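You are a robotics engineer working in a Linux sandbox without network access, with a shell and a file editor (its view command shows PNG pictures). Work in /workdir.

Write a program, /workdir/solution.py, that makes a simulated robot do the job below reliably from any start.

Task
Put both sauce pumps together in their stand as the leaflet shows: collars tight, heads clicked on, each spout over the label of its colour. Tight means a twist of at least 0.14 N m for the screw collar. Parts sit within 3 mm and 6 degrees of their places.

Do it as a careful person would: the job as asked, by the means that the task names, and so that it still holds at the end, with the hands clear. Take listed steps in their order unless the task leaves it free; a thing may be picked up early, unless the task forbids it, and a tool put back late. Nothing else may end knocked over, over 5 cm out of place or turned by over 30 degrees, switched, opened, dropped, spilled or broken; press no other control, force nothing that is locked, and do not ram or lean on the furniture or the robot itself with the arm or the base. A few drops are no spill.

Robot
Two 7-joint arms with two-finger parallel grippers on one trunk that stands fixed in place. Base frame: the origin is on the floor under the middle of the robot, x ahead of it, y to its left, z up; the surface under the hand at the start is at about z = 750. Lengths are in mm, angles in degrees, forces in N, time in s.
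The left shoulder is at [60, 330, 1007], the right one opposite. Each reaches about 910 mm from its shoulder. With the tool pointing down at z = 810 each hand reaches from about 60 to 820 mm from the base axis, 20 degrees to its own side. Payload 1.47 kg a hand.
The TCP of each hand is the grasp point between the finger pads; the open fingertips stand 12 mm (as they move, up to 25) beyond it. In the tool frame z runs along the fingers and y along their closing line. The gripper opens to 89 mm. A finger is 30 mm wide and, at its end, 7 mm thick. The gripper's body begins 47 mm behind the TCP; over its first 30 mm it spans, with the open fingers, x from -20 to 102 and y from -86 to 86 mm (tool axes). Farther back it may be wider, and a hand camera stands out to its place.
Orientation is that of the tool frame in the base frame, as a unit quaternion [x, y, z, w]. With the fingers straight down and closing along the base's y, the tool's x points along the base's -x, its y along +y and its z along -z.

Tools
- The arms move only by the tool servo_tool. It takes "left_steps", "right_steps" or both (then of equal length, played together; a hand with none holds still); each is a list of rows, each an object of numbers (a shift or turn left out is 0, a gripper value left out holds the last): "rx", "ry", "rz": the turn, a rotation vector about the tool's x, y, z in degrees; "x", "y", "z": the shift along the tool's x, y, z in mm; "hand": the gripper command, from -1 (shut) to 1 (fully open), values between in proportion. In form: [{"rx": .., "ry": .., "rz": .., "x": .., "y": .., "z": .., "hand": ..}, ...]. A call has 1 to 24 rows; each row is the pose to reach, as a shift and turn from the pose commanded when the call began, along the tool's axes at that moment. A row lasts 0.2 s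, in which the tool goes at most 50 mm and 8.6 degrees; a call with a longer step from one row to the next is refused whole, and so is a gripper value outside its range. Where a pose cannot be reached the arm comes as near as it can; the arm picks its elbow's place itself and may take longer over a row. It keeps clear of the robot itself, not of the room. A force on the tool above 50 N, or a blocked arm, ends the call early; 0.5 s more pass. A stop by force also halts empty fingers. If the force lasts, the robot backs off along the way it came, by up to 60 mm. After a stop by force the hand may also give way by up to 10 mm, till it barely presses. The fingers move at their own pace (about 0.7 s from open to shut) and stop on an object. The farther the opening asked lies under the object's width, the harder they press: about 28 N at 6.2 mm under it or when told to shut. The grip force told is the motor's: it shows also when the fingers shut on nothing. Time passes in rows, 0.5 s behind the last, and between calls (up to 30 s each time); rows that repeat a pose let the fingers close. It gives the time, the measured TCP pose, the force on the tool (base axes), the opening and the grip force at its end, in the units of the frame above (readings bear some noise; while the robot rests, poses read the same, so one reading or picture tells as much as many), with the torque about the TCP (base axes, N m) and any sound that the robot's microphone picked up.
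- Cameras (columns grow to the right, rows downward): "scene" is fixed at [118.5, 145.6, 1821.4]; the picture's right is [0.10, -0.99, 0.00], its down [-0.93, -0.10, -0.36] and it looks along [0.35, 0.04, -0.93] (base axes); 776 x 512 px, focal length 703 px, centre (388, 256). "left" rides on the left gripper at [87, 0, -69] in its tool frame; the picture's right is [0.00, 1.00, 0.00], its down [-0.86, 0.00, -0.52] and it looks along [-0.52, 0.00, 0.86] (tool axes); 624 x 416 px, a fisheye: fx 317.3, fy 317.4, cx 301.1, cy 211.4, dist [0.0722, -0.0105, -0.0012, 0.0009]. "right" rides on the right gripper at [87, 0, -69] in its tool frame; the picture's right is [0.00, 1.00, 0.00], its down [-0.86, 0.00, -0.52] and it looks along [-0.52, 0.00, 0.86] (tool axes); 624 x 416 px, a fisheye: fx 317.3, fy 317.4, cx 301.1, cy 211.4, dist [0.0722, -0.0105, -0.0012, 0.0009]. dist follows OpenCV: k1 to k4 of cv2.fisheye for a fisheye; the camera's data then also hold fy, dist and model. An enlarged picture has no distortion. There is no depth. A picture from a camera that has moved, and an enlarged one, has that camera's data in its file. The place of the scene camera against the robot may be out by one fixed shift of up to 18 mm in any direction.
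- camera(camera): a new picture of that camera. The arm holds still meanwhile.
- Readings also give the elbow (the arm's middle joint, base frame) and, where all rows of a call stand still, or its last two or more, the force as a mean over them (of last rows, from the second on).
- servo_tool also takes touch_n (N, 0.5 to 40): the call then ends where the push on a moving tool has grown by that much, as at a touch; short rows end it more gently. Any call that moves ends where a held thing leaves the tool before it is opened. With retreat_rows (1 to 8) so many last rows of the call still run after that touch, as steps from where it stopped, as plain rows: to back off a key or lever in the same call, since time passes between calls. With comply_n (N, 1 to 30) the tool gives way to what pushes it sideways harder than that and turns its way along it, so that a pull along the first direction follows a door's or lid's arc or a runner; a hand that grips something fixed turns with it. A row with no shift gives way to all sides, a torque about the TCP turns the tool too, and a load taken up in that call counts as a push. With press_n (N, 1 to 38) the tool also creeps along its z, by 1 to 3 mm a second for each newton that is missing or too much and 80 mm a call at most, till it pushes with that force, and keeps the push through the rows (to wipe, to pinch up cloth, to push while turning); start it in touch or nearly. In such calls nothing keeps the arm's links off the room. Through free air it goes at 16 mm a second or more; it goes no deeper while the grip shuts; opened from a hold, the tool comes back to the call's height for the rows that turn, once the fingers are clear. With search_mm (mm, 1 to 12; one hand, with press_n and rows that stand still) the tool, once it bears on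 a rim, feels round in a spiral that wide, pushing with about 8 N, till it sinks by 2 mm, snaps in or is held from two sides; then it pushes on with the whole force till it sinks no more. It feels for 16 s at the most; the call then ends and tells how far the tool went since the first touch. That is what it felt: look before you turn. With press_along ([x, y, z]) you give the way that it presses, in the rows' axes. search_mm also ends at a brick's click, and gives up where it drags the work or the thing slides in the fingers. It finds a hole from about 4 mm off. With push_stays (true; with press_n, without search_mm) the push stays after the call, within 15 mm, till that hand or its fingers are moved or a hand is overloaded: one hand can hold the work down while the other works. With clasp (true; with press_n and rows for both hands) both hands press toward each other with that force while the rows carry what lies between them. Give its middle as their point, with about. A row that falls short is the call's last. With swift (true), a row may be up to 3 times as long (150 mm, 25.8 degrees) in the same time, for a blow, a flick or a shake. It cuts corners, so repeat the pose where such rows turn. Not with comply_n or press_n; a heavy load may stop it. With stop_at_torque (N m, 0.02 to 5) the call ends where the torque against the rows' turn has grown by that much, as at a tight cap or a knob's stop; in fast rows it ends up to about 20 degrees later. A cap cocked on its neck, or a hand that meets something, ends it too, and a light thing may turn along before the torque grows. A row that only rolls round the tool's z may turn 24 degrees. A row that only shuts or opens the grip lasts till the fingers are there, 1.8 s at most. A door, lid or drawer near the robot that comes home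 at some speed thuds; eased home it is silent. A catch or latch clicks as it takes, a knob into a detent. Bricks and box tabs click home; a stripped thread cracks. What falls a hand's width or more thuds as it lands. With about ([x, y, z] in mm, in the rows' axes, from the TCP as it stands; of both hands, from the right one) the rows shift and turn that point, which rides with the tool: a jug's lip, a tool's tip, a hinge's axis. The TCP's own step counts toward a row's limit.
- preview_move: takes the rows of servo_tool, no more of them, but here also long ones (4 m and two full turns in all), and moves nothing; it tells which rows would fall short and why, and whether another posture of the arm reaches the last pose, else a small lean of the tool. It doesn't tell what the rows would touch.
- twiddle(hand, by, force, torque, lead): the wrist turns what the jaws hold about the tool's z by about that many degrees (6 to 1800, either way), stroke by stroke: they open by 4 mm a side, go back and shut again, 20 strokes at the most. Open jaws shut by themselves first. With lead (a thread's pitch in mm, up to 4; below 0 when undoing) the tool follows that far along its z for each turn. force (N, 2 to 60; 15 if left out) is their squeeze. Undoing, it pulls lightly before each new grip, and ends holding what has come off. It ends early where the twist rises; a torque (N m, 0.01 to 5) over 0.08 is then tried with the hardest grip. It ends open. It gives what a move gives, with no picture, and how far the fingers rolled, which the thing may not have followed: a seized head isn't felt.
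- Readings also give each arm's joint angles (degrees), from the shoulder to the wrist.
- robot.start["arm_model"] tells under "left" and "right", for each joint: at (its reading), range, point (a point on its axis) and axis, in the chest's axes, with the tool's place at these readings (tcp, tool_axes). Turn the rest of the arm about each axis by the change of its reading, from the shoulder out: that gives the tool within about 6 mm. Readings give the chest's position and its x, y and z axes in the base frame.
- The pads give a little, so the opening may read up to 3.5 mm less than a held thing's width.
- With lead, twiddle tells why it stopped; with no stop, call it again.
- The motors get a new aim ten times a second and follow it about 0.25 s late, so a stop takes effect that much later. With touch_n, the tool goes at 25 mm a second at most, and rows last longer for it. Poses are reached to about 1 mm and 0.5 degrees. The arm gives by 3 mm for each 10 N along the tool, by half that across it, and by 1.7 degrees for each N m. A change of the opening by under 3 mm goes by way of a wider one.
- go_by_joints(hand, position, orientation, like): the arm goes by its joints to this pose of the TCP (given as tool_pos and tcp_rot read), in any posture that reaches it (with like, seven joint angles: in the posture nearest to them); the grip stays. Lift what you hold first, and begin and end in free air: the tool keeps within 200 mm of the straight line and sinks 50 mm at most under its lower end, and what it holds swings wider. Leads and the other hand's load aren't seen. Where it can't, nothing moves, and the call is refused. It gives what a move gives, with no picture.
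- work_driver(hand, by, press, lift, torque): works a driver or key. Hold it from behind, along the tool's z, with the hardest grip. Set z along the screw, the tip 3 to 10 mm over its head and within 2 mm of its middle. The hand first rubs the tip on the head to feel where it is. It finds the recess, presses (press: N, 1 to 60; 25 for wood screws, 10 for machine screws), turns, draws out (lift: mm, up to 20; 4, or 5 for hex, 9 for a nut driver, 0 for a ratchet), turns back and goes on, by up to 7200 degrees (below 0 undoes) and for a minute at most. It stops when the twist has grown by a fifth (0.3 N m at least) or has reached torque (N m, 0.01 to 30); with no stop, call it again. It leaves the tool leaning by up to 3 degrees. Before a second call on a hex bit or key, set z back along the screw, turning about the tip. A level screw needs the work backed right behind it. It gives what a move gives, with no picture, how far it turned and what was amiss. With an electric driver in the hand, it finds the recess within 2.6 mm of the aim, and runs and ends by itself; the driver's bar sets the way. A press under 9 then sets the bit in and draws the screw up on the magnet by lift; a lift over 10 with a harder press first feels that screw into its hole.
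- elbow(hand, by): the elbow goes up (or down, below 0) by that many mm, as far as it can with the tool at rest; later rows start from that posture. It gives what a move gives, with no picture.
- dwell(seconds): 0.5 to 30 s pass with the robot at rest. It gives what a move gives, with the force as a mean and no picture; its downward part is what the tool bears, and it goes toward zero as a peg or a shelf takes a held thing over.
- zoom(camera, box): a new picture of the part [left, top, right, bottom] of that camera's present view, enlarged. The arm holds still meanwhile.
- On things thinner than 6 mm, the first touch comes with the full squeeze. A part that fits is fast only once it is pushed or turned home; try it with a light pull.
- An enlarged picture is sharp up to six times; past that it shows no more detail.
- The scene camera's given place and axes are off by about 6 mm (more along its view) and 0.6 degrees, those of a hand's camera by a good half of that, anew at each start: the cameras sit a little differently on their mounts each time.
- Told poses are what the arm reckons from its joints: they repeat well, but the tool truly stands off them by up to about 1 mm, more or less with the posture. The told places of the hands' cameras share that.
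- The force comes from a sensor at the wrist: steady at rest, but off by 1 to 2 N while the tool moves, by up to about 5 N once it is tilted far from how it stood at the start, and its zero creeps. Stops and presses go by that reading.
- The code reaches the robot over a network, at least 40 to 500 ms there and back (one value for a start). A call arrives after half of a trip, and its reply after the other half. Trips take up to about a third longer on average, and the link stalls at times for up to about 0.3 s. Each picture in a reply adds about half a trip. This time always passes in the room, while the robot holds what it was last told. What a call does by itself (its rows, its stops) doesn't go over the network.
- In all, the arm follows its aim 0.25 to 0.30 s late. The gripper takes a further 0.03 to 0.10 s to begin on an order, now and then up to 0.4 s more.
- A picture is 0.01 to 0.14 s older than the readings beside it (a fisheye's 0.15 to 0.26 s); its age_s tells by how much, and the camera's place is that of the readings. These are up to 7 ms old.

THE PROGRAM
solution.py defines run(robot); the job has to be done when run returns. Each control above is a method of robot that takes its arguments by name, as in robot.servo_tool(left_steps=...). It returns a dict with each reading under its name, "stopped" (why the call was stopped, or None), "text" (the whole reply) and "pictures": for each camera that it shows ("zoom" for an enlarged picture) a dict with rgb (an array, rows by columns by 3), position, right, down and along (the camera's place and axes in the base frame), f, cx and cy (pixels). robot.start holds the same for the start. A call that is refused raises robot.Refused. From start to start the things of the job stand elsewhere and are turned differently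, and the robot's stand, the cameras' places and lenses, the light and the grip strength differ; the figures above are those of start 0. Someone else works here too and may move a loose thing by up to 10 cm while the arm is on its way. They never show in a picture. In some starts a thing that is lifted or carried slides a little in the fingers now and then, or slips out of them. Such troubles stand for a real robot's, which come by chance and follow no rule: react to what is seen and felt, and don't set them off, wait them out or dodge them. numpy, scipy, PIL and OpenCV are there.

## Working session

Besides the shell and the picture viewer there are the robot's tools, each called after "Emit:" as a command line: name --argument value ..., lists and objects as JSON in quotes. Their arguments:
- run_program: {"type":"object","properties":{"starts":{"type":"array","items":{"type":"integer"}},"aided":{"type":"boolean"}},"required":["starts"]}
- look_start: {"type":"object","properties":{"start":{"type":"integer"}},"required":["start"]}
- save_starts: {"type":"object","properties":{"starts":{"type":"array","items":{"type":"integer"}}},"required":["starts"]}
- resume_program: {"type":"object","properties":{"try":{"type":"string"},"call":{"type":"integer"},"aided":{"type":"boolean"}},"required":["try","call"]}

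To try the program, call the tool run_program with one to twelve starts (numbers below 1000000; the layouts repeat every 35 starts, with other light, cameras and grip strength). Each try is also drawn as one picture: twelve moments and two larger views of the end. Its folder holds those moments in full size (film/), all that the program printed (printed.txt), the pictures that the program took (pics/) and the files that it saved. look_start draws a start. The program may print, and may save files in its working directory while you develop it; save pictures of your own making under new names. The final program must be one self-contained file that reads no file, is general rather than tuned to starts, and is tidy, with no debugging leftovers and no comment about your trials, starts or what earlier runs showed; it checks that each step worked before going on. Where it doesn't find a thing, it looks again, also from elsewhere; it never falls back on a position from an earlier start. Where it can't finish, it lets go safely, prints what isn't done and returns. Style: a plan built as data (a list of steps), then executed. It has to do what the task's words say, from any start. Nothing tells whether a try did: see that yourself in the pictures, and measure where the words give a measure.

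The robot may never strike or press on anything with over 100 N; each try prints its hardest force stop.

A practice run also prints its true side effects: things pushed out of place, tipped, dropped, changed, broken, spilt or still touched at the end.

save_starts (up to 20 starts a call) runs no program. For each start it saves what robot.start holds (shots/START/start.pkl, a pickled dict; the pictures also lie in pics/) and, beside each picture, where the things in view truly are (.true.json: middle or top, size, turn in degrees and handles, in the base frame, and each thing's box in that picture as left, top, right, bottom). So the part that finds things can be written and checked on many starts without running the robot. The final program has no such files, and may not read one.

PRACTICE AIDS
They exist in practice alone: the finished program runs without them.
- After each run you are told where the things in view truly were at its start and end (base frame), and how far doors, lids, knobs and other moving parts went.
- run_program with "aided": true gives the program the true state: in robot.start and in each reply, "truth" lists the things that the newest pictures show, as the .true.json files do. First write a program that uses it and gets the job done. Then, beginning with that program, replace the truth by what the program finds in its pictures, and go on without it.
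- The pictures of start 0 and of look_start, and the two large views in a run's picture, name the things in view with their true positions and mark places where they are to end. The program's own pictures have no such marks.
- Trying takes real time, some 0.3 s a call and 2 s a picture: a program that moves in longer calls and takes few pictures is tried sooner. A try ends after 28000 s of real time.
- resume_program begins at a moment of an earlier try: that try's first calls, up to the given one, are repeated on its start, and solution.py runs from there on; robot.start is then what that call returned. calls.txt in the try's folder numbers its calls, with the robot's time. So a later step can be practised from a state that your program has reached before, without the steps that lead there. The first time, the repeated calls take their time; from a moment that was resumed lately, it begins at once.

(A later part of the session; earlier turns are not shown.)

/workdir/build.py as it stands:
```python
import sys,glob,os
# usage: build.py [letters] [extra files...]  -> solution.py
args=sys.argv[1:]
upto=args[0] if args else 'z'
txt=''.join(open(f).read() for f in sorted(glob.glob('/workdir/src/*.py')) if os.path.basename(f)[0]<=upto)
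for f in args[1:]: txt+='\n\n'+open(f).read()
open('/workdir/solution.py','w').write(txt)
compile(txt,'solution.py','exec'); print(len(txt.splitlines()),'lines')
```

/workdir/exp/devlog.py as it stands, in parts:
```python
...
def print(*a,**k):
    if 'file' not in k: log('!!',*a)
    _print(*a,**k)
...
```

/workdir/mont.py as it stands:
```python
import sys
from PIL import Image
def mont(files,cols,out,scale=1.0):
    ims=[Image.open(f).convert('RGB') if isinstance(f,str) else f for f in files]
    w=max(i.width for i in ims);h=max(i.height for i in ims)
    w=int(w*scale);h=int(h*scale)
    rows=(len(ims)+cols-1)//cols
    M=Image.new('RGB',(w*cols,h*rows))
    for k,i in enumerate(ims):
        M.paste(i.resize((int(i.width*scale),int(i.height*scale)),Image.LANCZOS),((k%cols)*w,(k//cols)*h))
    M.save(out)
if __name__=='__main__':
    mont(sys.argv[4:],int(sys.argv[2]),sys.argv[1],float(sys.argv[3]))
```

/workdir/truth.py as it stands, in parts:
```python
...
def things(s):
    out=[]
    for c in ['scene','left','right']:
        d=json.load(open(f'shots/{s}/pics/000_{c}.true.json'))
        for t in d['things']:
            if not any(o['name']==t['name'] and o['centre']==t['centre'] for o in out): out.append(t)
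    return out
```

View /workdir/runs/032_start179/film.png

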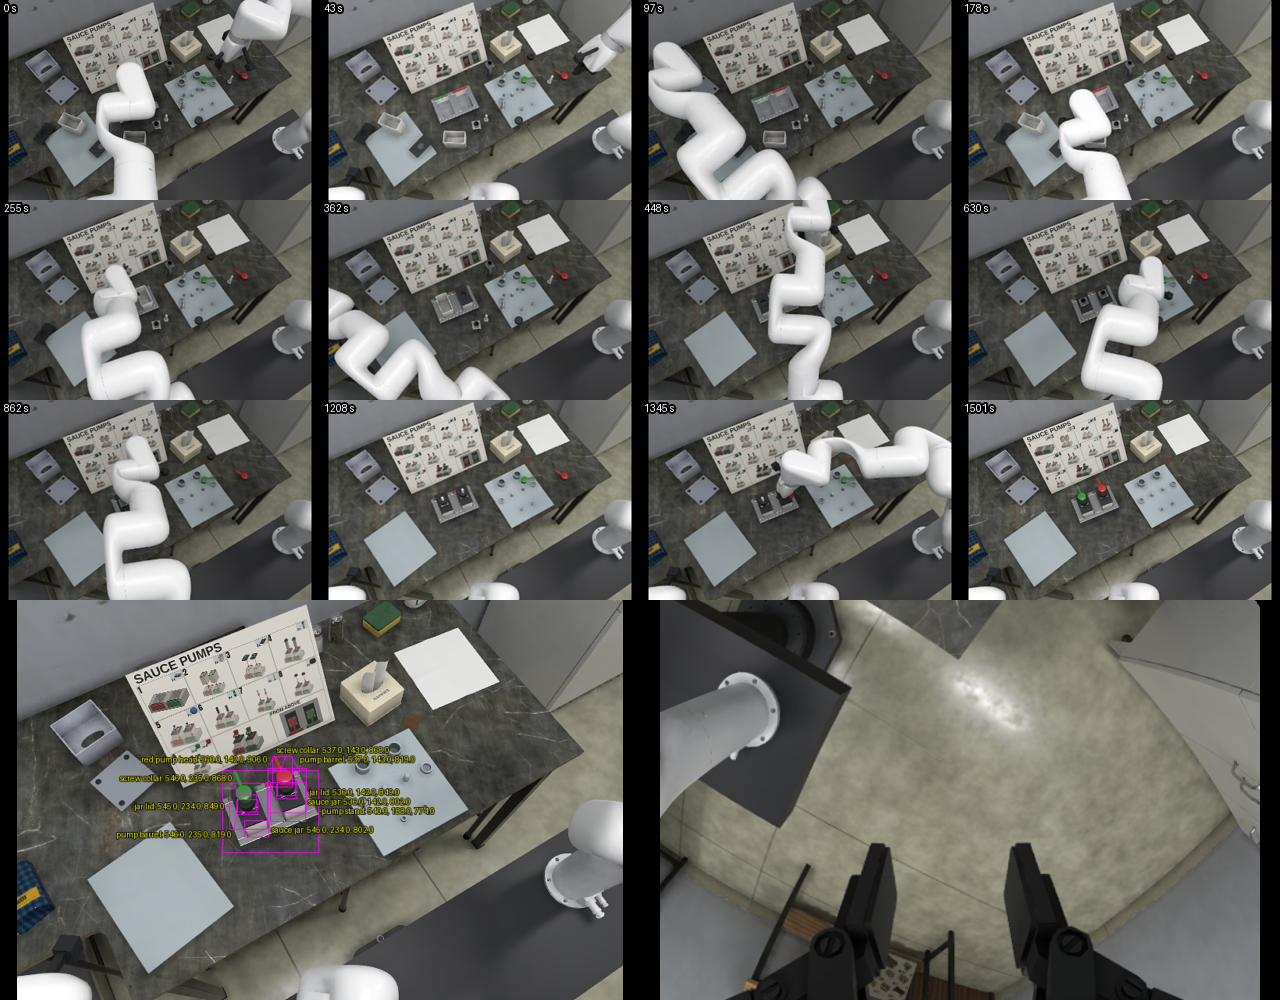

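```bash
cd /workdir && python3 build.py l && cp solution.py solution_v10.py && rm -rf src_v10 && cp -r src src_v10 && diff solution_v9.py solution_v10.py; awk 'length>120' solution.py | wc -l; free -m; df -h . | tail -1
```

```text
2475 lines
2382,2383c2382,2383
<         low = scene.misfit(collar, "collar", colour)[2] < 2 - THREAD
<         if low and "torque" in (reply["stopped"] or ""):
---
>         stiff = "torque" in (reply["stopped"] or "")
>         if stiff and scene.misfit(collar, "collar", colour)[2] < 3 - THREAD:
2385c2385
<         if not low:
---
>         if stiff:
0
               total        used        free      shared  buff/cache   available
Mem:            3984         381        3544          13         317        3603
Swap:              0           0           0
/dev/vda        252G  8.4G   73G  11% /
```

Emit:
run_program --starts '[700013,700015,700016,700017,700019,700022,700026,700030,700034,700020,700033,700009]'

```text
start 700013: the program ran to its end; ended at 1176 s after 608 calls; force stops 0; side effects: none; picture: runs/033_start700013/film.png
truly, at the start (base frame, mm): pump stand middle [520.0, 99.0, 774.0], turned -94.0 degrees; sauce jar middle [557.0, 489.0, 799.0], turned -99.0 degrees; jar lid middle [423.0, 461.0, 767.0], turned 90.0 degrees; pump barrel middle [383.0, 18.0, 803.0], turned -43.0 degrees; valve ball middle [510.0, -36.0, 757.0], turned -130.0 degrees; pump spring middle [573.0, -380.0, 781.0], turned 141.0 degrees; pump plunger middle [437.0, -291.0, 792.0], turned -134.0 degrees; sauce jar middle [698.0, 399.0, 794.0], turned 97.0 degrees; jar lid middle [495.0, 262.0, 767.0], turned 84.0 degrees; pump barrel middle [396.0, -391.0, 803.0], turned -126.0 degrees; valve ball middle [593.0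, -310.0, 765.0], turned 142.0 degrees; pump spring middle [506.0, -171.0, 789.0], turned 78.0 degrees; pump plunger middle [476.0, -435.0, 784.0], turned 108.0 degrees; screw collar middle [400.0, -51.0, 758.0], turned 30.0 degrees; red pump head middle [592.0, -103.0, 766.0], turned -101.0 degrees; screw collar middle [484.0, -373.0, 758.0], turned -170.0 degrees
truly, at the end (base frame, mm): pump stand middle [520.0, 99.0, 774.0], turned -94.0 degrees; sauce jar middle [517.0, 53.0, 802.0], turned -95.0 degrees; jar lid middle [524.0, 145.0, 849.0], turned 84.0 degrees; pump barrel middle [525.0, 144.0, 819.0], turned 174.0 degrees; valve ball middle [516.0, 53.0, 775.0], turned -22.0 degrees; pump spring middle [525.0, 144.0, 806.0], turned -11.0 degrees; pump plunger middle [516.0, 53.0, 871.0], turned 87.0 degrees; sauce jar middle [524.0, 145.0, 802.0], turned 85.0 degrees; jar lid middle [516.0, 53.0, 849.0], turned 85.0 degrees; pump barrel middle [516.0, 53.0, 819.0], turned 86.0 degrees; valve ball middle [525.0, 144.0, 775.0], turned 65.0 degrees; pump spring middle [516.0, 53.0, 806.0], turned 98.0 degrees; pump plunger middle [524.0, 145.0, 871.0], turned -18.0 degrees; screw collar middle [516.0, 53.0, 868.0], turned 57.0 degrees; red pump head middle [501.0, 146.0, 906.0], turned -94.0 degrees; screw collar middle [525.0, 144.0, 868.0], turned 50.0 degrees
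Both pumps are put together.

start 700015: the program ran to its end; ended at 1202 s after 717 calls; force stops 0; side effects: none; picture: runs/033_start700015/film.png
truly, at the start (base frame, mm): pump stand middle [548.0, 75.0, 774.0], turned -84.0 degrees; sauce jar middle [662.0, 455.0, 801.0], turned 63.0 degrees; jar lid middle [410.0, 448.0, 767.0], turned 2.0 degrees; pump barrel middle [668.0, -176.0, 803.0], turned -88.0 degrees; valve ball middle [438.0, -239.0, 773.0], turned 76.0 degrees; pump spring middle [539.0, -273.0, 789.0], turned 10.0 degrees; pump plunger middle [387.0, 72.0, 784.0], turned -130.0 degrees; sauce jar middle [635.0, 327.0, 802.0], turned -15.0 degrees; jar lid middle [448.0, 245.0, 765.0], turned -50.0 degrees; pump barrel middle [575.0, -385.0, 803.0], turned 49.0 degrees; valve ball middle [626.0, -365.0, 757.0], turned 109.0 degrees; pump spring middle [680.0, 67.0, 781.0], turned -58.0 degrees; pump plunger middle [440.0, 15.0, 784.0], turned -166.0 degrees; screw collar middle [602.0, -296.0, 766.0], turned -39.0 degrees; red pump head middle [584.0, -117.0, 770.0], turned 179.0 degrees; screw collar middle [467.0, -426.0, 758.0], turned -51.0 degrees
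truly, at the end (base frame, mm): pump stand middle [548.0, 75.0, 774.0], turned -84.0 degrees; sauce jar middle [554.0, 29.0, 802.0], turned 96.0 degrees; jar lid middle [554.0, 29.0, 849.0], turned -83.0 degrees; pump barrel middle [554.0, 29.0, 819.0], turned 97.0 degrees; valve ball middle [438.0, -239.0, 773.0], turned 76.0 degrees; pump spring middle [539.0, -273.0, 789.0], turned 10.0 degrees; pump plunger middle [387.0, 72.0, 784.0], turned -130.0 degrees; sauce jar middle [544.0, 121.0, 802.0], turned 96.0 degrees; jar lid middle [543.0, 120.0, 849.0], turned -84.0 degrees; pump barrel middle [543.0, 121.0, 819.0], turned -84.0 degrees; valve ball middle [543.0, 121.0, 775.0], turned 144.0 degrees; pump spring middle [680.0, 67.0, 781.0], turned -58.0 degrees; pump plunger middle [440.0, 15.0, 784.0], turned -166.0 degrees; screw collar middle [602.0, -296.0, 766.0], turned -39.0 degrees; red pump head middle [584.0, -117.0, 770.0], turned 179.0 degrees; screw collar middle [467.0, -426.0, 758.0], turned -51.0 degrees
While trying to fit the ball of the green pump: no ball is in sight that can be taken.
While trying to fit the ball of the green pump: no ball is in sight that can be taken.
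While trying to fit the ball of the green pump: no ball is in sight that can be taken.
While trying to fit the ball of the green pump: no ball is in sight that can be taken.
Not done: fit the ball of the green pump; fit the spring of the red pump; fit the spring of the green pump; fit the plunger of the red pump; fit the plunger of the green pump; fit the collar of the red pump; tighten the collar of the red pump; fit the collar of the green pump; tighten the collar of the green pump; fit the head of the red pump; fit the head of the green pump; see that the red spout is over its label; see that the green spout is over its label

start 700016: the program ran to its end; ended at 1217 s after 610 calls; force stops 0; side effects: none; picture: runs/033_start700016/film.png
truly, at the start (base frame, mm): pump stand middle [491.0, 139.0, 774.0], turned -166.0 degrees; sauce jar middle [544.0, 530.0, 802.0], turned 111.0 degrees; jar lid middle [353.0, 532.0, 765.0], turned -156.0 degrees; pump barrel middle [621.0, -20.0, 803.0], turned 180.0 degrees; valve ball middle [413.0, -318.0, 757.0], turned 137.0 degrees; pump spring middle [328.0, 155.0, 781.0], turned -152.0 degrees; pump plunger middle [349.0, 112.0, 784.0], turned 164.0 degrees; sauce jar middle [535.0, 329.0, 802.0], turned 149.0 degrees; jar lid middle [378.0, 268.0, 759.0], turned 92.0 degrees; pump barrel middle [545.0, -328.0, 803.0], turned 61.0 degrees; valve ball middle [633.0, -111.0, 757.0], turned -119.0 degrees; pump spring middle [556.0, -3.0, 781.0], turned 47.0 degrees; pump plunger middle [460.0, -368.0, 784.0], turned -75.0 degrees; screw collar middle [509.0, -229.0, 766.0], turned 81.0 degrees; red pump head middle [427.0, -36.0, 770.0], turned -124.0 degrees; screw collar middle [433.0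, -173.0, 766.0], turned -18.0 degrees
truly, at the end (base frame, mm): pump stand middle [491.0, 139.0, 774.0], turned -166.0 degrees; sauce jar middle [446.0, 128.0, 802.0], turned -167.0 degrees; jar lid middle [536.0, 150.0, 849.0], turned 12.0 degrees; pump barrel middle [536.0, 150.0, 819.0], turned -166.0 degrees; valve ball middle [536.0, 150.0, 775.0], turned -157.0 degrees; pump spring middle [446.0, 128.0, 806.0], turned -18.0 degrees; pump plunger middle [536.0, 150.0, 871.0], turned -169.0 degrees; sauce jar middle [536.0, 150.0, 802.0], turned 13.0 degrees; jar lid middle [446.0, 128.0, 849.0], turned 12.0 degrees; pump barrel middle [446.0, 127.0, 819.0], turned 101.0 degrees; valve ball middle [446.0, 127.0, 775.0], turned -62.0 degrees; pump spring middle [536.0, 150.0, 806.0], turned 64.0 degrees; pump plunger middle [446.0, 128.0, 871.0], turned -34.0 degrees; screw collar middle [446.0, 127.0, 868.0], turned 26.0 degrees; red pump head middle [530.0, 173.0, 907.0], turned -166.0 degrees; screw collar middle [536.0, 150.0, 868.0], turned -127.0 degrees
Both pumps are put together.

start 700017: the program ran to its end; ended at 1436 s after 620 calls; force stops 0; side effects: none; picture: runs/033_start700017/film.png
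truly, at the start (base frame, mm): pump stand middle [596.0, 126.0, 774.0], turned -91.0 degrees; sauce jar middle [737.0, 413.0, 797.0], turned -174.0 degrees; jar lid middle [544.0, 462.0, 767.0], turned -131.0 degrees; pump barrel middle [800.0, -122.0, 803.0], turned 137.0 degrees; valve ball middle [577.0, -158.0, 765.0], turned 114.0 degrees; pump spring middle [494.0, -12.0, 781.0], turned -86.0 degrees; pump plunger middle [452.0, 78.0, 784.0], turned -137.0 degrees; sauce jar middle [509.0, 278.0, 798.0], turned 76.0 degrees; jar lid middle [645.0, 453.0, 767.0], turned -174.0 degrees; pump barrel middle [698.0, -270.0, 811.0], turned 101.0 degrees; valve ball middle [493.0, 33.0, 757.0], turned 135.0 degrees; pump spring middle [715.0, 32.0, 781.0], turned -157.0 degrees; pump plunger middle [694.0, -87.0, 792.0], turned 78.0 degrees; screw collar middle [545.0, -335.0, 758.0], turned -178.0 degrees; red pump head middle [579.0, -115.0, 770.0], turned -61.0 degrees; screw collar middle [478.0, -108.0, 766.0], turned 40.0 degrees
truly, at the end (base frame, mm): pump stand middle [596.0, 126.0, 774.0], turned -91.0 degrees; sauce jar middle [595.0, 80.0, 802.0], turned 88.0 degrees; jar lid middle [598.0, 172.0, 849.0], turned -93.0 degrees; pump barrel middle [596.0, 80.0, 819.0], turned -91.0 degrees; valve ball middle [598.0, 172.0, 775.0], turned 11.0 degrees; pump spring middle [598.0, 173.0, 806.0], turned 113.0 degrees; pump plunger middle [597.0, 173.0, 871.0], turned -128.0 degrees; sauce jar middle [597.0, 172.0, 802.0], turned 88.0 degrees; jar lid middle [595.0, 80.0, 849.0], turned 87.0 degrees; pump barrel middle [598.0, 172.0, 819.0], turned 87.0 degrees; valve ball middle [596.0, 80.0, 775.0], turned -109.0 degrees; pump spring middle [595.0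, 79.0, 806.0], turned 56.0 degrees; screw collar middle [596.0, 80.0, 868.0], turned -134.0 degrees; red pump head middle [574.0, 173.0, 906.0], turned -91.0 degrees; screw collar middle [598.0, 172.0, 868.0], turned 163.0 degrees; green pump head middle [572.0, 79.0, 906.0], turned -91.0 degrees
Both pumps are put together.

start 700019: the program ran to its end; ended at 1373 s after 653 calls; force stops 0; side effects: none; picture: runs/033_start700019/film.png
truly, at the start (base frame, mm): pump stand middle [606.0, 132.0, 774.0], turned -90.0 degrees; sauce jar middle [664.0, 508.0, 802.0], turned 76.0 degrees; jar lid middle [627.0, 414.0, 767.0], turned 77.0 degrees; pump barrel middle [676.0, -332.0, 803.0], turned -144.0 degrees; pump spring middle [454.0, -160.0, 789.0], turned -176.0 degrees; pump plunger middle [628.0, -235.0, 792.0], turned 5.0 degrees; sauce jar middle [473.0, 163.0, 794.0], turned -153.0 degrees; jar lid middle [444.0, 336.0, 767.0], turned 145.0 degrees; pump barrel middle [551.0, -322.0, 803.0], turned -175.0 degrees; valve ball middle [594.0, -298.0, 757.0], turned -176.0 degrees; pump spring middle [438.0, 68.0, 781.0], turned 64.0 degrees; pump plunger middle [715.0, 31.0, 784.0], turned 19.0 degrees; screw collar middle [428.0, -69.0, 763.0], turned -165.0 degrees; red pump head middle [503.0, -47.0, 766.0], turned -14.0 degrees; screw collar middle [461.0, -251.0, 766.0], turned 179.0 degrees; green pump head middle [575.0, -386.0, 762.0], turned 110.0 degrees
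truly, at the end (base frame, mm): pump stand middle [606.0, 132.0, 774.0], turned -90.0 degrees; sauce jar middle [605.0, 86.0, 802.0], turned 89.0 degrees; jar lid middle [606.0, 178.0, 849.0], turned 88.0 degrees; pump barrel middle [606.0, 179.0, 819.0], turned 176.0 degrees; pump spring middle [605.0, 87.0, 806.0], turned 34.0 degrees; pump plunger middle [605.0, 87.0, 871.0], turned -115.0 degrees; sauce jar middle [606.0, 178.0, 802.0], turned -91.0 degrees; jar lid middle [606.0, 86.0, 849.0], turned 88.0 degrees; pump barrel middle [605.0, 87.0, 819.0], turned -1.0 degrees; valve ball middle [606.0, 179.0, 775.0], turned -10.0 degrees; pump spring middle [606.0, 179.0, 806.0], turned 64.0 degrees; pump plunger middle [605.0, 179.0, 871.0], turned 151.0 degrees; screw collar middle [606.0, 179.0, 868.0], turned -93.0 degrees; red pump head middle [582.0, 179.0, 906.0], turned -90.0 degrees; screw collar middle [605.0, 87.0, 868.0], turned 74.0 degrees; green pump head middle [582.0, 88.0, 906.0], turned -91.0 degrees
While trying to fit the collar of the green pump: the collar is not where it was thought to be.
Both pumps are put together.

start 700022: the program ran to its end; ended at 1327 s after 600 calls; force stops 0; side effects: none; picture: runs/033_start700022/film.png
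truly, at the start (base frame, mm): pump stand middle [589.0, 74.0, 774.0], turned 77.0 degrees; sauce jar middle [708.0, 437.0, 794.0], turned 167.0 degrees; jar lid middle [436.0, 424.0, 767.0], turned -118.0 degrees; pump barrel middle [435.0, -31.0, 803.0], turned -139.0 degrees; valve ball middle [360.0, -294.0, 757.0], turned 75.0 degrees; pump spring middle [643.0, -61.0, 781.0], turned -53.0 degrees; pump plunger middle [482.0, -282.0, 792.0], turned 33.0 degrees; sauce jar middle [569.0, 437.0, 802.0], turned -139.0 degrees; jar lid middle [616.0, 228.0, 766.0], turned -87.0 degrees; pump barrel middle [567.0, -387.0, 803.0], turned 158.0 degrees; valve ball middle [405.0, -229.0, 765.0], turned -74.0 degrees; pump spring middle [376.0, 61.0, 781.0], turned -155.0 degrees; pump plunger middle [491.0, -218.0, 792.0], turned -111.0 degrees; screw collar middle [430.0, 69.0, 758.0], turned -127.0 degrees; red pump head middle [561.0, -97.0, 766.0], turned -2.0 degrees; screw collar middle [682.0, -147.0, 758.0], turned 90.0 degrees
truly, at the end (base frame, mm): pump stand middle [589.0, 74.0, 774.0], turned 77.0 degrees; sauce jar middle [578.0, 29.0, 802.0], turned 76.0 degrees; jar lid middle [578.0, 29.0, 849.0], turned -105.0 degrees; pump barrel middle [578.0, 30.0, 819.0], turned 74.0 degrees; valve ball middle [599.0, 118.0, 775.0], turned 142.0 degrees; pump spring middle [599.0, 118.0, 806.0], turned 89.0 degrees; pump plunger middle [599.0, 119.0, 871.0], turned 126.0 degrees; sauce jar middle [599.0, 119.0, 802.0], turned 76.0 degrees; jar lid middle [599.0, 119.0, 849.0], turned -105.0 degrees; pump barrel middle [599.0, 118.0, 819.0], turned -13.0 degrees; valve ball middle [578.0, 30.0, 775.0], turned 64.0 degrees; pump spring middle [578.0, 30.0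, 806.0], turned -148.0 degrees; pump plunger middle [578.0, 30.0, 871.0], turned 68.0 degrees; screw collar middle [578.0, 30.0, 868.0], turned -128.0 degrees; red pump head middle [600.0, 24.0, 907.0], turned 77.0 degrees; screw collar middle [599.0, 118.0, 868.0], turned -139.0 degrees
Both pumps are put together.

start 700026: the program ran to its end; ended at 1412 s after 725 calls; force stops 0; side effects: none; picture: runs/033_start700026/film.png
truly, at the start (base frame, mm): pump stand middle [571.0, 127.0, 774.0], turned 78.0 degrees; sauce jar middle [607.0, 519.0, 802.0], turned -122.0 degrees; jar lid middle [495.0, 491.0, 767.0], turned 37.0 degrees; pump barrel middle [639.0, -261.0, 811.0], turned 17.0 degrees; valve ball middle [359.0, -69.0, 757.0], turned -31.0 degrees; pump spring middle [456.0, 101.0, 781.0], turned -87.0 degrees; pump plunger middle [429.0, -340.0, 784.0], turned -178.0 degrees; sauce jar middle [647.0, 394.0, 802.0], turned -167.0 degrees; jar lid middle [429.0, 352.0, 767.0], turned -167.0 degrees; pump barrel middle [455.0, -160.0, 811.0], turned 20.0 degrees; valve ball middle [381.0, -127.0, 757.0], turned 25.0 degrees; pump spring middle [475.0, -322.0, 781.0], turned -2.0 degrees; pump plunger middle [523.0, -373.0, 784.0], turned 94.0 degrees; screw collar middle [629.0, -53.0, 766.0], turned 158.0 degrees; red pump head middle [418.0, 182.0, 762.0], turned -167.0 degrees; screw collar middle [546.0, -317.0, 758.0], turned 68.0 degrees
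truly, at the end (base frame, mm): pump stand middle [571.0, 127.0, 774.0], turned 78.0 degrees; sauce jar middle [581.0, 172.0, 802.0], turned -103.0 degrees; jar lid middle [581.0, 172.0, 849.0], turned -103.0 degrees; pump barrel middle [562.0, 82.0, 819.0], turned 76.0 degrees; valve ball middle [562.0, 82.0, 775.0], turned 36.0 degrees; pump spring middle [562.0, 82.0, 806.0], turned 123.0 degrees; pump plunger middle [562.0, 82.0, 871.0], turned -140.0 degrees; sauce jar middle [562.0, 82.0, 802.0], turned -103.0 degrees; jar lid middle [562.0, 82.0, 849.0], turned 77.0 degrees; pump barrel middle [581.0, 172.0, 819.0], turned 78.0 degrees; valve ball middle [581.0, 172.0, 775.0], turned -102.0 degrees; pump spring middle [581.0, 172.0, 806.0], turned 144.0 degrees; pump plunger middle [582.0, 172.0, 871.0], turned -98.0 degrees; screw collar middle [581.0, 172.0, 868.0], turned 0.0 degrees; red pump head middle [585.0, 77.0, 906.0], turned 78.0 degrees; screw collar middle [562.0, 82.0, 868.0], turned 98.0 degrees
While trying to fit the head of the green pump: the green head slipped out of the fingers.
While trying to fit the head of the green pump: the green head slipped out of the fingers.
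Both pumps are put together.

start 700030: the program ran to its end; ended at 1903 s after 1058 calls; force stops 0; side effects: none; picture: runs/033_start700030/film.png
truly, at the start (base frame, mm): pump stand middle [643.0, 293.0, 774.0], turned -175.0 degrees; sauce jar middle [514.0, 525.0, 802.0], turned -95.0 degrees; jar lid middle [649.0, 486.0, 767.0], turned -42.0 degrees; pump barrel middle [423.0, 103.0, 803.0], turned -129.0 degrees; valve ball middle [578.0, 181.0, 757.0], turned 61.0 degrees; pump spring middle [539.0, 435.0, 781.0], turned -120.0 degrees; pump plunger middle [730.0, 19.0, 784.0], turned -24.0 degrees; sauce jar middle [602.0, 658.0, 802.0], turned 8.0 degrees; jar lid middle [445.0, 309.0, 759.0], turned 158.0 degrees; pump barrel middle [524.0, 177.0, 803.0], turned 43.0 degrees; valve ball middle [473.0, 206.0, 757.0], turned -37.0 degrees; pump spring middle [699.0, -174.0, 781.0], turned 14.0 degrees; pump plunger middle [488.0, 43.0, 792.0], turned -78.0 degrees; screw collar middle [624.0, 104.0, 766.0], turned 174.0 degrees; red pump head middle [517.0, -214.0, 762.0], turned -145.0 degrees; screw collar middle [629.0, -27.0, 766.0], turned 138.0 degrees
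truly, at the end (base frame, mm): pump stand middle [643.0, 293.0, 774.0], turned -175.0 degrees; sauce jar middle [597.0, 288.0, 802.0], turned 4.0 degrees; jar lid middle [598.0, 288.0, 849.0], turned -176.0 degrees; pump barrel middle [598.0, 287.0, 819.0], turned 5.0 degrees; pump spring middle [690.0, 297.0, 806.0], turned -127.0 degrees; pump plunger middle [599.0, 287.0, 871.0], turned 112.0 degrees; sauce jar middle [689.0, 296.0, 802.0], turned 4.0 degrees; jar lid middle [689.0, 296.0, 849.0], turned -176.0 degrees; pump barrel middle [690.0, 297.0, 819.0], turned -85.0 degrees; valve ball middle [598.0, 287.0, 775.0], turned 130.0 degrees; pump spring middle [598.0, 287.0, 806.0], turned 107.0 degrees; pump plunger middle [690.0, 297.0, 871.0], turned -58.0 degrees; screw collar middle [690.0, 297.0, 868.0], turned -146.0 degrees; red pump head middle [688.0, 320.0, 907.0], turned -175.0 degrees; screw collar middle [598.0, 287.0, 868.0], turned -113.0 degrees; green pump head middle [597.0, 309.0, 907.0], turned -175.0 degrees
While trying to fit the barrel of the red pump: the barrel is not where it was thought to be.
While trying to fit the ball of the red pump: the ball does not lie in the fingers as it should.
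While trying to fit the ball of the red pump: the ball does not lie in the fingers as it should.
While trying to fit the ball of the red pump: the ball does not lie in the fingers as it should.
While trying to fit the ball of the red pump: the ball does not lie in the fingers as it should.
While trying to fit the ball of the red pump: the ball does not lie in the fingers as it should.
While trying to fit the ball of the red pump: the ball does not lie in the fingers as it should.
While trying to fit the ball of the red pump: the ball does not lie in the fingers as it should.
While trying to fit the ball of the red pump: the ball does not lie in the fingers as it should.
While trying to fit the ball of the red pump: the ball does not lie in the fingers as it should.
While trying to fit the ball of the green pump: the ball does not lie in the fingers as it should.
Both pumps are put together.

start 700034: the program ran to its end; ended at 1349 s after 633 calls; force stops 0; side effects: none; picture: runs/033_start700034/film.png
truly, at the start (base frame, mm): pump stand middle [619.0, 244.0, 774.0], turned -4.0 degrees; sauce jar middle [464.0, 648.0, 798.0], turned 105.0 degrees; jar lid middle [452.0, 263.0, 759.0], turned 94.0 degrees; pump barrel middle [666.0, -64.0, 811.0], turned 6.0 degrees; valve ball middle [455.0, -119.0, 765.0], turned -14.0 degrees; pump spring middle [543.0, -176.0, 789.0], turned 139.0 degrees; pump plunger middle [501.0, 111.0, 784.0], turned -83.0 degrees; sauce jar middle [679.0, 615.0, 802.0], turned -150.0 degrees; jar lid middle [539.0, 392.0, 765.0], turned 115.0 degrees; pump barrel middle [666.0, -245.0, 803.0], turned 85.0 degrees; valve ball middle [414.0, -157.0, 757.0], turned 114.0 degrees; pump spring middle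 [439.0, 195.0, 781.0], turned 73.0 degrees; pump plunger middle [664.0, 59.0, 792.0], turned 70.0 degrees; screw collar middle [544.0, 42.0, 766.0], turned -47.0 degrees; red pump head middle [607.0, 29.0, 770.0], turned -179.0 degrees; screw collar middle [599.0, 116.0, 758.0], turned 160.0 degrees
truly, at the end (base frame, mm): pump stand middle [619.0, 244.0, 774.0], turned -4.0 degrees; sauce jar middle [665.0, 241.0, 802.0], turned -5.0 degrees; jar lid middle [665.0, 241.0, 849.0], turned 175.0 degrees; pump barrel middle [573.0, 247.0, 819.0], turned -96.0 degrees; valve ball middle [573.0, 247.0, 775.0], turned 53.0 degrees; pump spring middle [665.0, 241.0, 806.0], turned 139.0 degrees; pump plunger middle [573.0, 247.0, 871.0], turned -58.0 degrees; sauce jar middle [573.0, 247.0, 802.0], turned -5.0 degrees; jar lid middle [573.0, 247.0, 849.0], turned 174.0 degrees; pump barrel middle [665.0, 241.0, 819.0], turned 175.0 degrees; valve ball middle [665.0, 241.0, 775.0], turned -134.0 degrees; pump spring middle [573.0, 247.0, 806.0], turned -78.0 degrees; pump plunger middle [666.0, 241.0, 871.0], turned 97.0 degrees; screw collar middle [665.0, 241.0, 868.0], turned -127.0 degrees; red pump head middle [572.0, 224.0, 906.0], turned -4.0 degrees; screw collar middle [573.0, 247.0, 868.0], turned -11.0 degrees
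Both pumps are put together.

start 700020: the program ran to its end; ended at 1435 s after 642 calls; force stops 0; side effects: none; picture: runs/033_start700020/film.png
truly, at the start (base frame, mm): pump stand middle [371.0, 465.0, 774.0], turned 54.0 degrees; sauce jar middle [21.0, 730.0, 802.0], turned 176.0 degrees; jar lid middle [245.0, 900.0, 759.0], turned -152.0 degrees; pump barrel middle [639.0, 450.0, 803.0], turned 173.0 degrees; valve ball middle [542.0, 306.0, 765.0], turned 136.0 degrees; pump spring middle [480.0, 234.0, 789.0], turned -22.0 degrees; pump plunger middle [328.0, 613.0, 784.0], turned 20.0 degrees; sauce jar middle [258.0, 711.0, 802.0], turned 52.0 degrees; jar lid middle [175.0, 585.0, 765.0], turned 110.0 degrees; pump barrel middle [761.0, 236.0, 803.0], turned 49.0 degrees; valve ball middle [520.0, 396.0, 765.0], turned -163.0 degrees; pump spring middle [443.0, 255.0, 789.0], turned 175.0 degrees; pump plunger middle [708.0, 335.0, 792.0], turned -6.0 degrees; screw collar middle [488.0, 580.0, 758.0], turned -147.0 degrees; red pump head middle [398.0, 318.0, 770.0], turned -64.0 degrees; screw collar middle [714.0, 186.0, 758.0], turned -62.0 degrees
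truly, at the end (base frame, mm): pump stand middle [371.0, 465.0, 774.0], turned 54.0 degrees; sauce jar middle [399.0, 502.0, 802.0], turned 53.0 degrees; jar lid middle [345.0, 427.0, 849.0], turned -127.0 degrees; pump barrel middle [345.0, 428.0, 819.0], turned 143.0 degrees; valve ball middle [345.0, 428.0, 775.0], turned 56.0 degrees; pump spring middle [400.0, 502.0, 806.0], turned 12.0 degrees; pump plunger middle [345.0, 428.0, 871.0], turned 1.0 degrees; sauce jar middle [344.0, 428.0, 802.0], turned 53.0 degrees; jar lid middle [399.0, 502.0, 849.0], turned 52.0 degrees; pump barrel middle [400.0, 502.0, 819.0], turned -127.0 degrees; valve ball middle [400.0, 502.0, 775.0], turned -67.0 degrees; pump spring middle [345.0, 427.0, 806.0], turned 138.0 degrees; pump plunger middle [400.0, 502.0, 871.0], turned 19.0 degrees; screw collar middle [400.0, 502.0, 868.0], turned 40.0 degrees; red pump head middle [364.0, 414.0, 906.0], turned 53.0 degrees; screw collar middle [345.0, 428.0, 868.0], turned -23.0 degrees
Both pumps are put together.

start 700033: the program ran to its end; ended at 1500 s after 828 calls; force stops 0; side effects: none; picture: runs/033_start700033/film.png
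truly, at the start (base frame, mm): pump stand middle [599.0, 197.0, 774.0], turned 96.0 degrees; sauce jar middle [626.0, 585.0, 802.0], turned -40.0 degrees; jar lid middle [506.0, 591.0, 767.0], turned -14.0 degrees; pump barrel middle [670.0, -240.0, 766.0], turned 33.0 degrees; valve ball middle [415.0, 42.0, 765.0], turned 86.0 degrees; pump spring middle [413.0, 183.0, 781.0], turned 94.0 degrees; pump plunger middle [510.0, -126.0, 792.0], turned 61.0 degrees; sauce jar middle [584.0, 472.0, 802.0], turned -96.0 degrees; jar lid middle [640.0, 372.0, 759.0], turned -47.0 degrees; pump barrel middle [665.0, 40.0, 803.0], turned 2.0 degrees; valve ball middle [626.0, -57.0, 765.0], turned 91.0 degrees; pump spring middle [435.0, 133.0, 781.0], turned 179.0 degrees; pump plunger middle [558.0, -309.0, 758.0], turned -34.0 degrees; screw collar middle [397.0, -70.0, 766.0], turned -8.0 degrees; red pump head middle [409.0, 263.0, 762.0], turned 125.0 degrees; screw collar middle [531.0, -258.0, 758.0], turned 24.0 degrees
truly, at the end (base frame, mm): pump stand middle [599.0, 197.0, 774.0], turned 96.0 degrees; sauce jar middle [604.0, 151.0, 802.0], turned -85.0 degrees; jar lid middle [604.0, 151.0, 849.0], turned -86.0 degrees; pump barrel middle [594.0, 242.0, 819.0], turned -174.0 degrees; valve ball middle [604.0, 152.0, 775.0], turned -170.0 degrees; pump spring middle [594.0, 242.0, 806.0], turned -54.0 degrees; pump plunger middle [604.0, 152.0, 871.0], turned -14.0 degrees; sauce jar middle [594.0, 243.0, 802.0], turned -85.0 degrees; jar lid middle [594.0, 243.0, 849.0], turned 95.0 degrees; pump barrel middle [604.0, 152.0, 819.0], turned 3.0 degrees; valve ball middle [594.0, 242.0, 775.0], turned 27.0 degrees; pump spring middle [604.0, 152.0,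 806.0], turned 0.0 degrees; pump plunger middle [594.0, 242.0, 871.0], turned 67.0 degrees; screw collar middle [604.0, 152.0, 868.0], turned -145.0 degrees; red pump head middle [627.0, 155.0, 906.0], turned 96.0 degrees; screw collar middle [594.0, 242.0, 868.0], turned 164.0 degrees
While trying to fit the lid of the green pump: something else comes along with the lid.
While trying to fit the barrel of the green pump: the barrel is not where it was thought to be.
While trying to fit the barrel of the green pump: the fingers did not close well on the barrel.
While trying to fit the plunger of the red pump: the plunger slipped out of the fingers.
While trying to fit the plunger of the green pump: the plunger is not where it was thought to be.
Both pumps are put together.

start 700009: the program ran to its end; ended at 1450 s after 616 calls; force stops 0; side effects: none; picture: runs/033_start700009/film.png
truly, at the start (base frame, mm): pump stand middle [552.0, 82.0, 774.0], turned -92.0 degrees; sauce jar middle [423.0, 462.0, 802.0], turned -104.0 degrees; jar lid middle [556.0, 514.0, 764.0], turned -42.0 degrees; pump barrel middle [480.0, -187.0, 811.0], turned 62.0 degrees; valve ball middle [659.0, -379.0, 757.0], turned 4.0 degrees; pump spring middle [667.0, 80.0, 781.0], turned 54.0 degrees; pump plunger middle [451.0, 91.0, 784.0], turned 88.0 degrees; sauce jar middle [628.0, 362.0, 802.0], turned -48.0 degrees; jar lid middle [421.0, 312.0, 767.0], turned 37.0 degrees; pump barrel middle [619.0, -131.0, 811.0], turned -164.0 degrees; valve ball middle [470.0, -240.0, 765.0], turned -59.0 degrees; pump spring middle [662.0, -343.0, 759.0], turned 87.0 degrees; pump plunger middle [403.0, -224.0, 792.0], turned -141.0 degrees; screw collar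 middle [666.0, -34.0, 758.0], turned -175.0 degrees; red pump head middle [434.0, 10.0, 762.0], turned -151.0 degrees; screw collar middle [736.0, -170.0, 758.0], turned -26.0 degrees
truly, at the end (base frame, mm): pump stand middle [552.0, 82.0, 774.0], turned -92.0 degrees; sauce jar middle [551.0, 36.0, 802.0], turned -93.0 degrees; jar lid middle [552.0, 37.0, 849.0], turned -93.0 degrees; pump barrel middle [555.0, 127.0, 819.0], turned 86.0 degrees; valve ball middle [552.0, 37.0, 775.0], turned -150.0 degrees; pump spring middle [555.0, 127.0, 806.0], turned -76.0 degrees; pump plunger middle [552.0, 38.0, 871.0], turned -66.0 degrees; sauce jar middle [555.0, 128.0, 802.0], turned -93.0 degrees; jar lid middle [555.0, 128.0, 849.0], turned -94.0 degrees; pump barrel middle [552.0, 37.0, 819.0], turned -4.0 degrees; valve ball middle [555.0, 127.0, 775.0], turned -18.0 degrees; pump spring middle [552.0, 37.0, 806.0], turned -131.0 degrees; pump plunger middle [555.0, 127.0, 871.0], turned -99.0 degrees; screw collar middle [555.0, 127.0, 868.0], turned 1.0 degrees; red pump head middle [532.0, 128.0, 906.0], turned -92.0 degrees; screw collar middle [552.0, 37.0, 868.0], turned 180.0 degrees
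Both pumps are put together.
```

```bash
cd /workdir && export OMP_NUM_THREADS=1 OPENBLAS_NUM_THREADS=1 PYTHONPATH=.:$PYTHONPATH; cat truth.py; python3 - <<'E'
from truth import *
for s in range(35):
    print(s,[(t['centre']) for t in things(s) if 'ball' in t['name']])
E
ls runs/033_start700015 runs/033_start700015/pics | head -40; ls runs/033_start700015/pics | wc -l; cat dev.py devlib.py
```

```text
import json,pickle
def things(s):
    out=[]
    for c in ['scene','left','right']:
        d=json.load(open(f'shots/{s}/pics/000_{c}.true.json'))
        for t in d['things']:
            if not any(o['name']==t['name'] and o['centre']==t['centre'] for o in out): out.append(t)
    return out
0 [[572.0, -59.0, 765.0], [649.0, -219.0, 757.0]]
1 [[488.0, 209.0, 757.0], [362.0, -149.0, 757.0]]
2 [[476.0, -155.0, 757.0], [764.0, -81.0, 757.0]]
3 [[469.0, -37.0, 757.0], [401.0, -24.0, 757.0]]
4 [[476.0, -41.0, 765.0], [469.0, -114.0, 765.0]]
5 [[592.0, -142.0, 765.0], [719.0, 36.0, 757.0]]
6 [[432.0, 181.0, 757.0], [639.0, 10.0, 765.0]]
7 [[574.0, -59.0, 765.0], [562.0, -263.0, 765.0]]
8 [[558.0, 6.0, 757.0], [690.0, -73.0, 765.0]]
9 [[659.0, -379.0, 757.0], [470.0, -240.0, 765.0]]
10 [[758.0, 48.0, 757.0], [606.0, 154.0, 757.0]]
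11 [[381.0, 227.0, 757.0], [493.0, -80.0, 765.0]]
12 [[458.0, 82.0, 757.0], [480.0, -76.0, 765.0]]
13 [[510.0, -36.0, 757.0], [593.0, -310.0, 765.0]]
14 [[576.0, 112.0, 757.0], [695.0, -44.0, 765.0]]
15 [[438.0, -239.0, 773.0], [626.0, -365.0, 757.0]]
16 [[413.0, -318.0, 757.0], [633.0, -111.0, 757.0]]
17 [[577.0, -157.0, 765.0], [493.0, 33.0, 757.0]]
18 [[332.0, 237.0, 757.0], [493.0, -60.0, 765.0]]
19 [[739.0, -145.0, 757.0], [594.0, -298.0, 757.0]]
20 [[542.0, 306.0, 765.0], [520.0, 396.0, 765.0]]
21 [[620.0, 76.0, 757.0], [623.0, -78.0, 765.0]]
22 [[360.0, -294.0, 757.0], [405.0, -229.0, 765.0]]
23 [[641.0, -130.0, 765.0], [458.0, -73.0, 757.0]]
24 [[612.0, -187.0, 757.0], [513.0, -98.0, 765.0]]
25 [[488.0, -194.0, 765.0], [394.0, 124.0, 757.0]]
26 [[359.0, -69.0, 757.0], [381.0, -127.0, 757.0]]
27 [[350.0, 126.0, 757.0], [507.0, -301.0, 757.0]]
28 [[785.0, 119.0, 757.0], [701.0, 78.0, 757.0]]
29 [[466.0, -50.0, 757.0], [533.0, -194.0, 765.0]]
30 [[578.0, 181.0, 757.0], [473.0, 206.0, 757.0]]
31 [[473.0, 191.0, 757.0], [614.0, -168.0, 765.0]]
32 [[686.0, 14.0, 757.0], [497.0, 97.0, 757.0]]
33 [[415.0, 42.0, 765.0], [626.0, -57.0, 765.0]]
34 [[455.0, -119.0, 765.0], [414.0, -157.0, 757.0]]
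runs/033_start700015:
calls.txt
film
film.png
pics
printed.txt
solution.py

runs/033_start700015/pics:
000_left.json
000_left.png
000_right.json
000_right.png
000_scene.json
000_scene.png
006_zoom.json
006_zoom.png
010_zoom.json
010_zoom.png
014_zoom.json
014_zoom.png
017_zoom.json
017_zoom.png
021_zoom.json
021_zoom.png
027_zoom.json
027_zoom.png
031_zoom.json
031_zoom.png
034_zoom.json
034_zoom.png
038_zoom.json
038_zoom.png
041_zoom.json
041_zoom.png
045_zoom.json
045_zoom.png
048_zoom.json
048_zoom.png
052_zoom.json
386
import glob,os
def load(upto='z'):
    g={'__name__':'__main__'}
    for f in sorted(glob.glob('/workdir/'+os.environ.get('SRC','src')+'/*.py')):
        if os.path.basename(f)[0]<=upto: exec(compile(open(f).read(),f,'exec'),g)
    g.pop('__name__')
    return g
import dev,pickle,time,sys,os,json
globals().update(dev.load())
from PIL import Image,ImageDraw
from mont import mont
np.set_printoptions(precision=2,suppress=True,linewidth=200)
def loadviews(run,name='views.pkl'):
    R=pickle.load(open(f'runs/{run}/{name}','rb'))
    st=pickle.load(open('shots/0/start.pkl','rb'))
    lens={s:Lens(st['pictures'][s]) for s in ('left','right')}
    out=[]
    for r in R:
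        v=View.__new__(View); v.__dict__.update(r); v.lens=lens[r['side']]; out.append(v)
    return out,lens
def overlay(view,items,text='',crop=None,size=500,gain=1.0):
    k=2
    im=cv2.resize(np.clip(255*(np.array(Image.open(view.file).convert("RGB"))/255.)**(1/gain),0,255).astype('u1'),None,fx=k,fy=k,interpolation=cv2.INTER_CUBIC); allp=[]
    for shape,frame,col in items:
        hubs,pl,ways,n=outline_from(shape,frame,view.eye,view.own_solids)
        if not len(pl): continue
        px=(view.project(pl)[0]+.5)*k-.5; allp.append(px)
    if crop and allp:
        P=np.vstack(allp); c=(P.min(0)+P.max(0))/2; h=np.ptp(P,axis=0).max()/2*crop
    else: c=np.array([624.,624]); h=624
    s=size/(2*h); M=np.array([[s,0,size/2-s*c[0]],[0,s,size/2-s*c[1]]])
    im=cv2.warpAffine(cv2.GaussianBlur(im,(0,0),max(.1,.4/s)),M,(size,size))
    for px,(_,_,col) in zip(allp,items):
        for p in px@M[:,:2].T+M[:,2]: cv2.circle(im,(int(p[0]*8),int(p[1]*8)),8,col,-1,cv2.LINE_AA,3)
    im=Image.fromarray(im); ImageDraw.Draw(im).text((4,4),text,fill=(255,255,0),font_size=15); return im
from truth import things
NAMES={'pump stand':'stand','sauce jar':'jar','jar lid':'lid','pump barrel':'barrel','valve ball':'ball','pump spring':'spring','pump plunger':'plunger','screw collar':'collar','red pump head':'red head','green pump head':'green head'}
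def dataset(run):
    V,lens=loadviews(run); V=[v for v in V if v.tag=='survey']
    f=f'runs/{run}/off.pkl'
    if not os.path.exists(f):
        t0=time.time(); ok=calibrate(V); print('calib',ok,time.time()-t0,[(l.offset[:3,3],turn_of(l.offset)) for l in lens.values()])
        pickle.dump({s:l.offset for s,l in lens.items()},open(f,'wb'))
    for s,o in pickle.load(open(f,'rb')).items(): lens[s].offset=o
    T=things(int(run.split('start')[1])%35)
    if os.path.exists(f'runs/{run}/truth.pkl'):
        for t in pickle.load(open(f'runs/{run}/truth.pkl','rb')):
            if not any(o['name']==t['name'] and np.linalg.norm(np.subtract(o['centre'],t['centre']))<8 for o in T): T.append(t)
    return V,[dict(t,name=NAMES[t['name']]) for t in T if t['name'] in NAMES],T
import glob
class Run:
    def __init__(s,name):
        s.name=name; s.R=pickle.load(open(f'runs/{name}/rec.pkl','rb')); s.lens={k:Lens(d) for k,d in s.R['lens'].items()}
        for k,o in s.R['offsets'].items(): s.lens[k].offset=o
        for k,o in s.R.get('gains',{}).items(): s.lens[k].gains=o
        s.files=sorted(glob.glob(f'runs/{name}/pics/*_zoom.png'),key=lambda f:int(os.path.basename(f).split('_')[0])); s.cache={}
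    def view(s,i,behind=False):
        if i not in s.cache:
            r=s.R['views'][i]; v=View.__new__(View); v.__dict__.update(r); v.lens=s.lens[r['side']]; v.index=i; v.file=s.files[i]
            v.shade=np.rint(cv2.GaussianBlur(np.log1p(np.array(Image.open(v.file).convert('RGB'))/np.float32(12)),(0,0),0.7)/SHADE).astype(np.uint8); s.cache[i]=v
        v=s.cache[i]
        return v.behind(unpack(v.load)) if behind and v.load else v
    def fit(s,k):
        f=dict(s.R['fits'][k]); f['views']=[s.view(i,b) for i,b in zip(f['views'],f['behind'])]
        f['guess'],f['result']=unpack(f['guess']),unpack(f['result']); f['blockers']=[unpack(p) for p in f['blockers']]; return f
    def scene(s,d):
        S=Scene(); S.stand=d['stand'] and unpack(d['stand']); S.loose=[unpack(p) for p in d['loose']]; S.pumps={c:{n:unpack(p) for n,p in q.items()} for c,q in d['pumps'].items()}
        S.clutter,S.mats,S.area=d['clutter'].astype(float),d['mats'],d['area']; S.first_clutter=s.R['states'][1]['scene']['clutter'].astype(float); return S
def unpack(p): return Part(KINDS[p[0]],p[1],p[2])
def sheet(ims,cols=4,out='v/a.png'):
    w,h=ims[0].size; W=Image.new('RGB',(w*min(cols,len(ims)),h*((len(ims)+cols-1)//cols)))
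    for i,im in enumerate(ims): W.paste(im,(w*(i%cols),h*(i//cols)))
    W.save(out)
```

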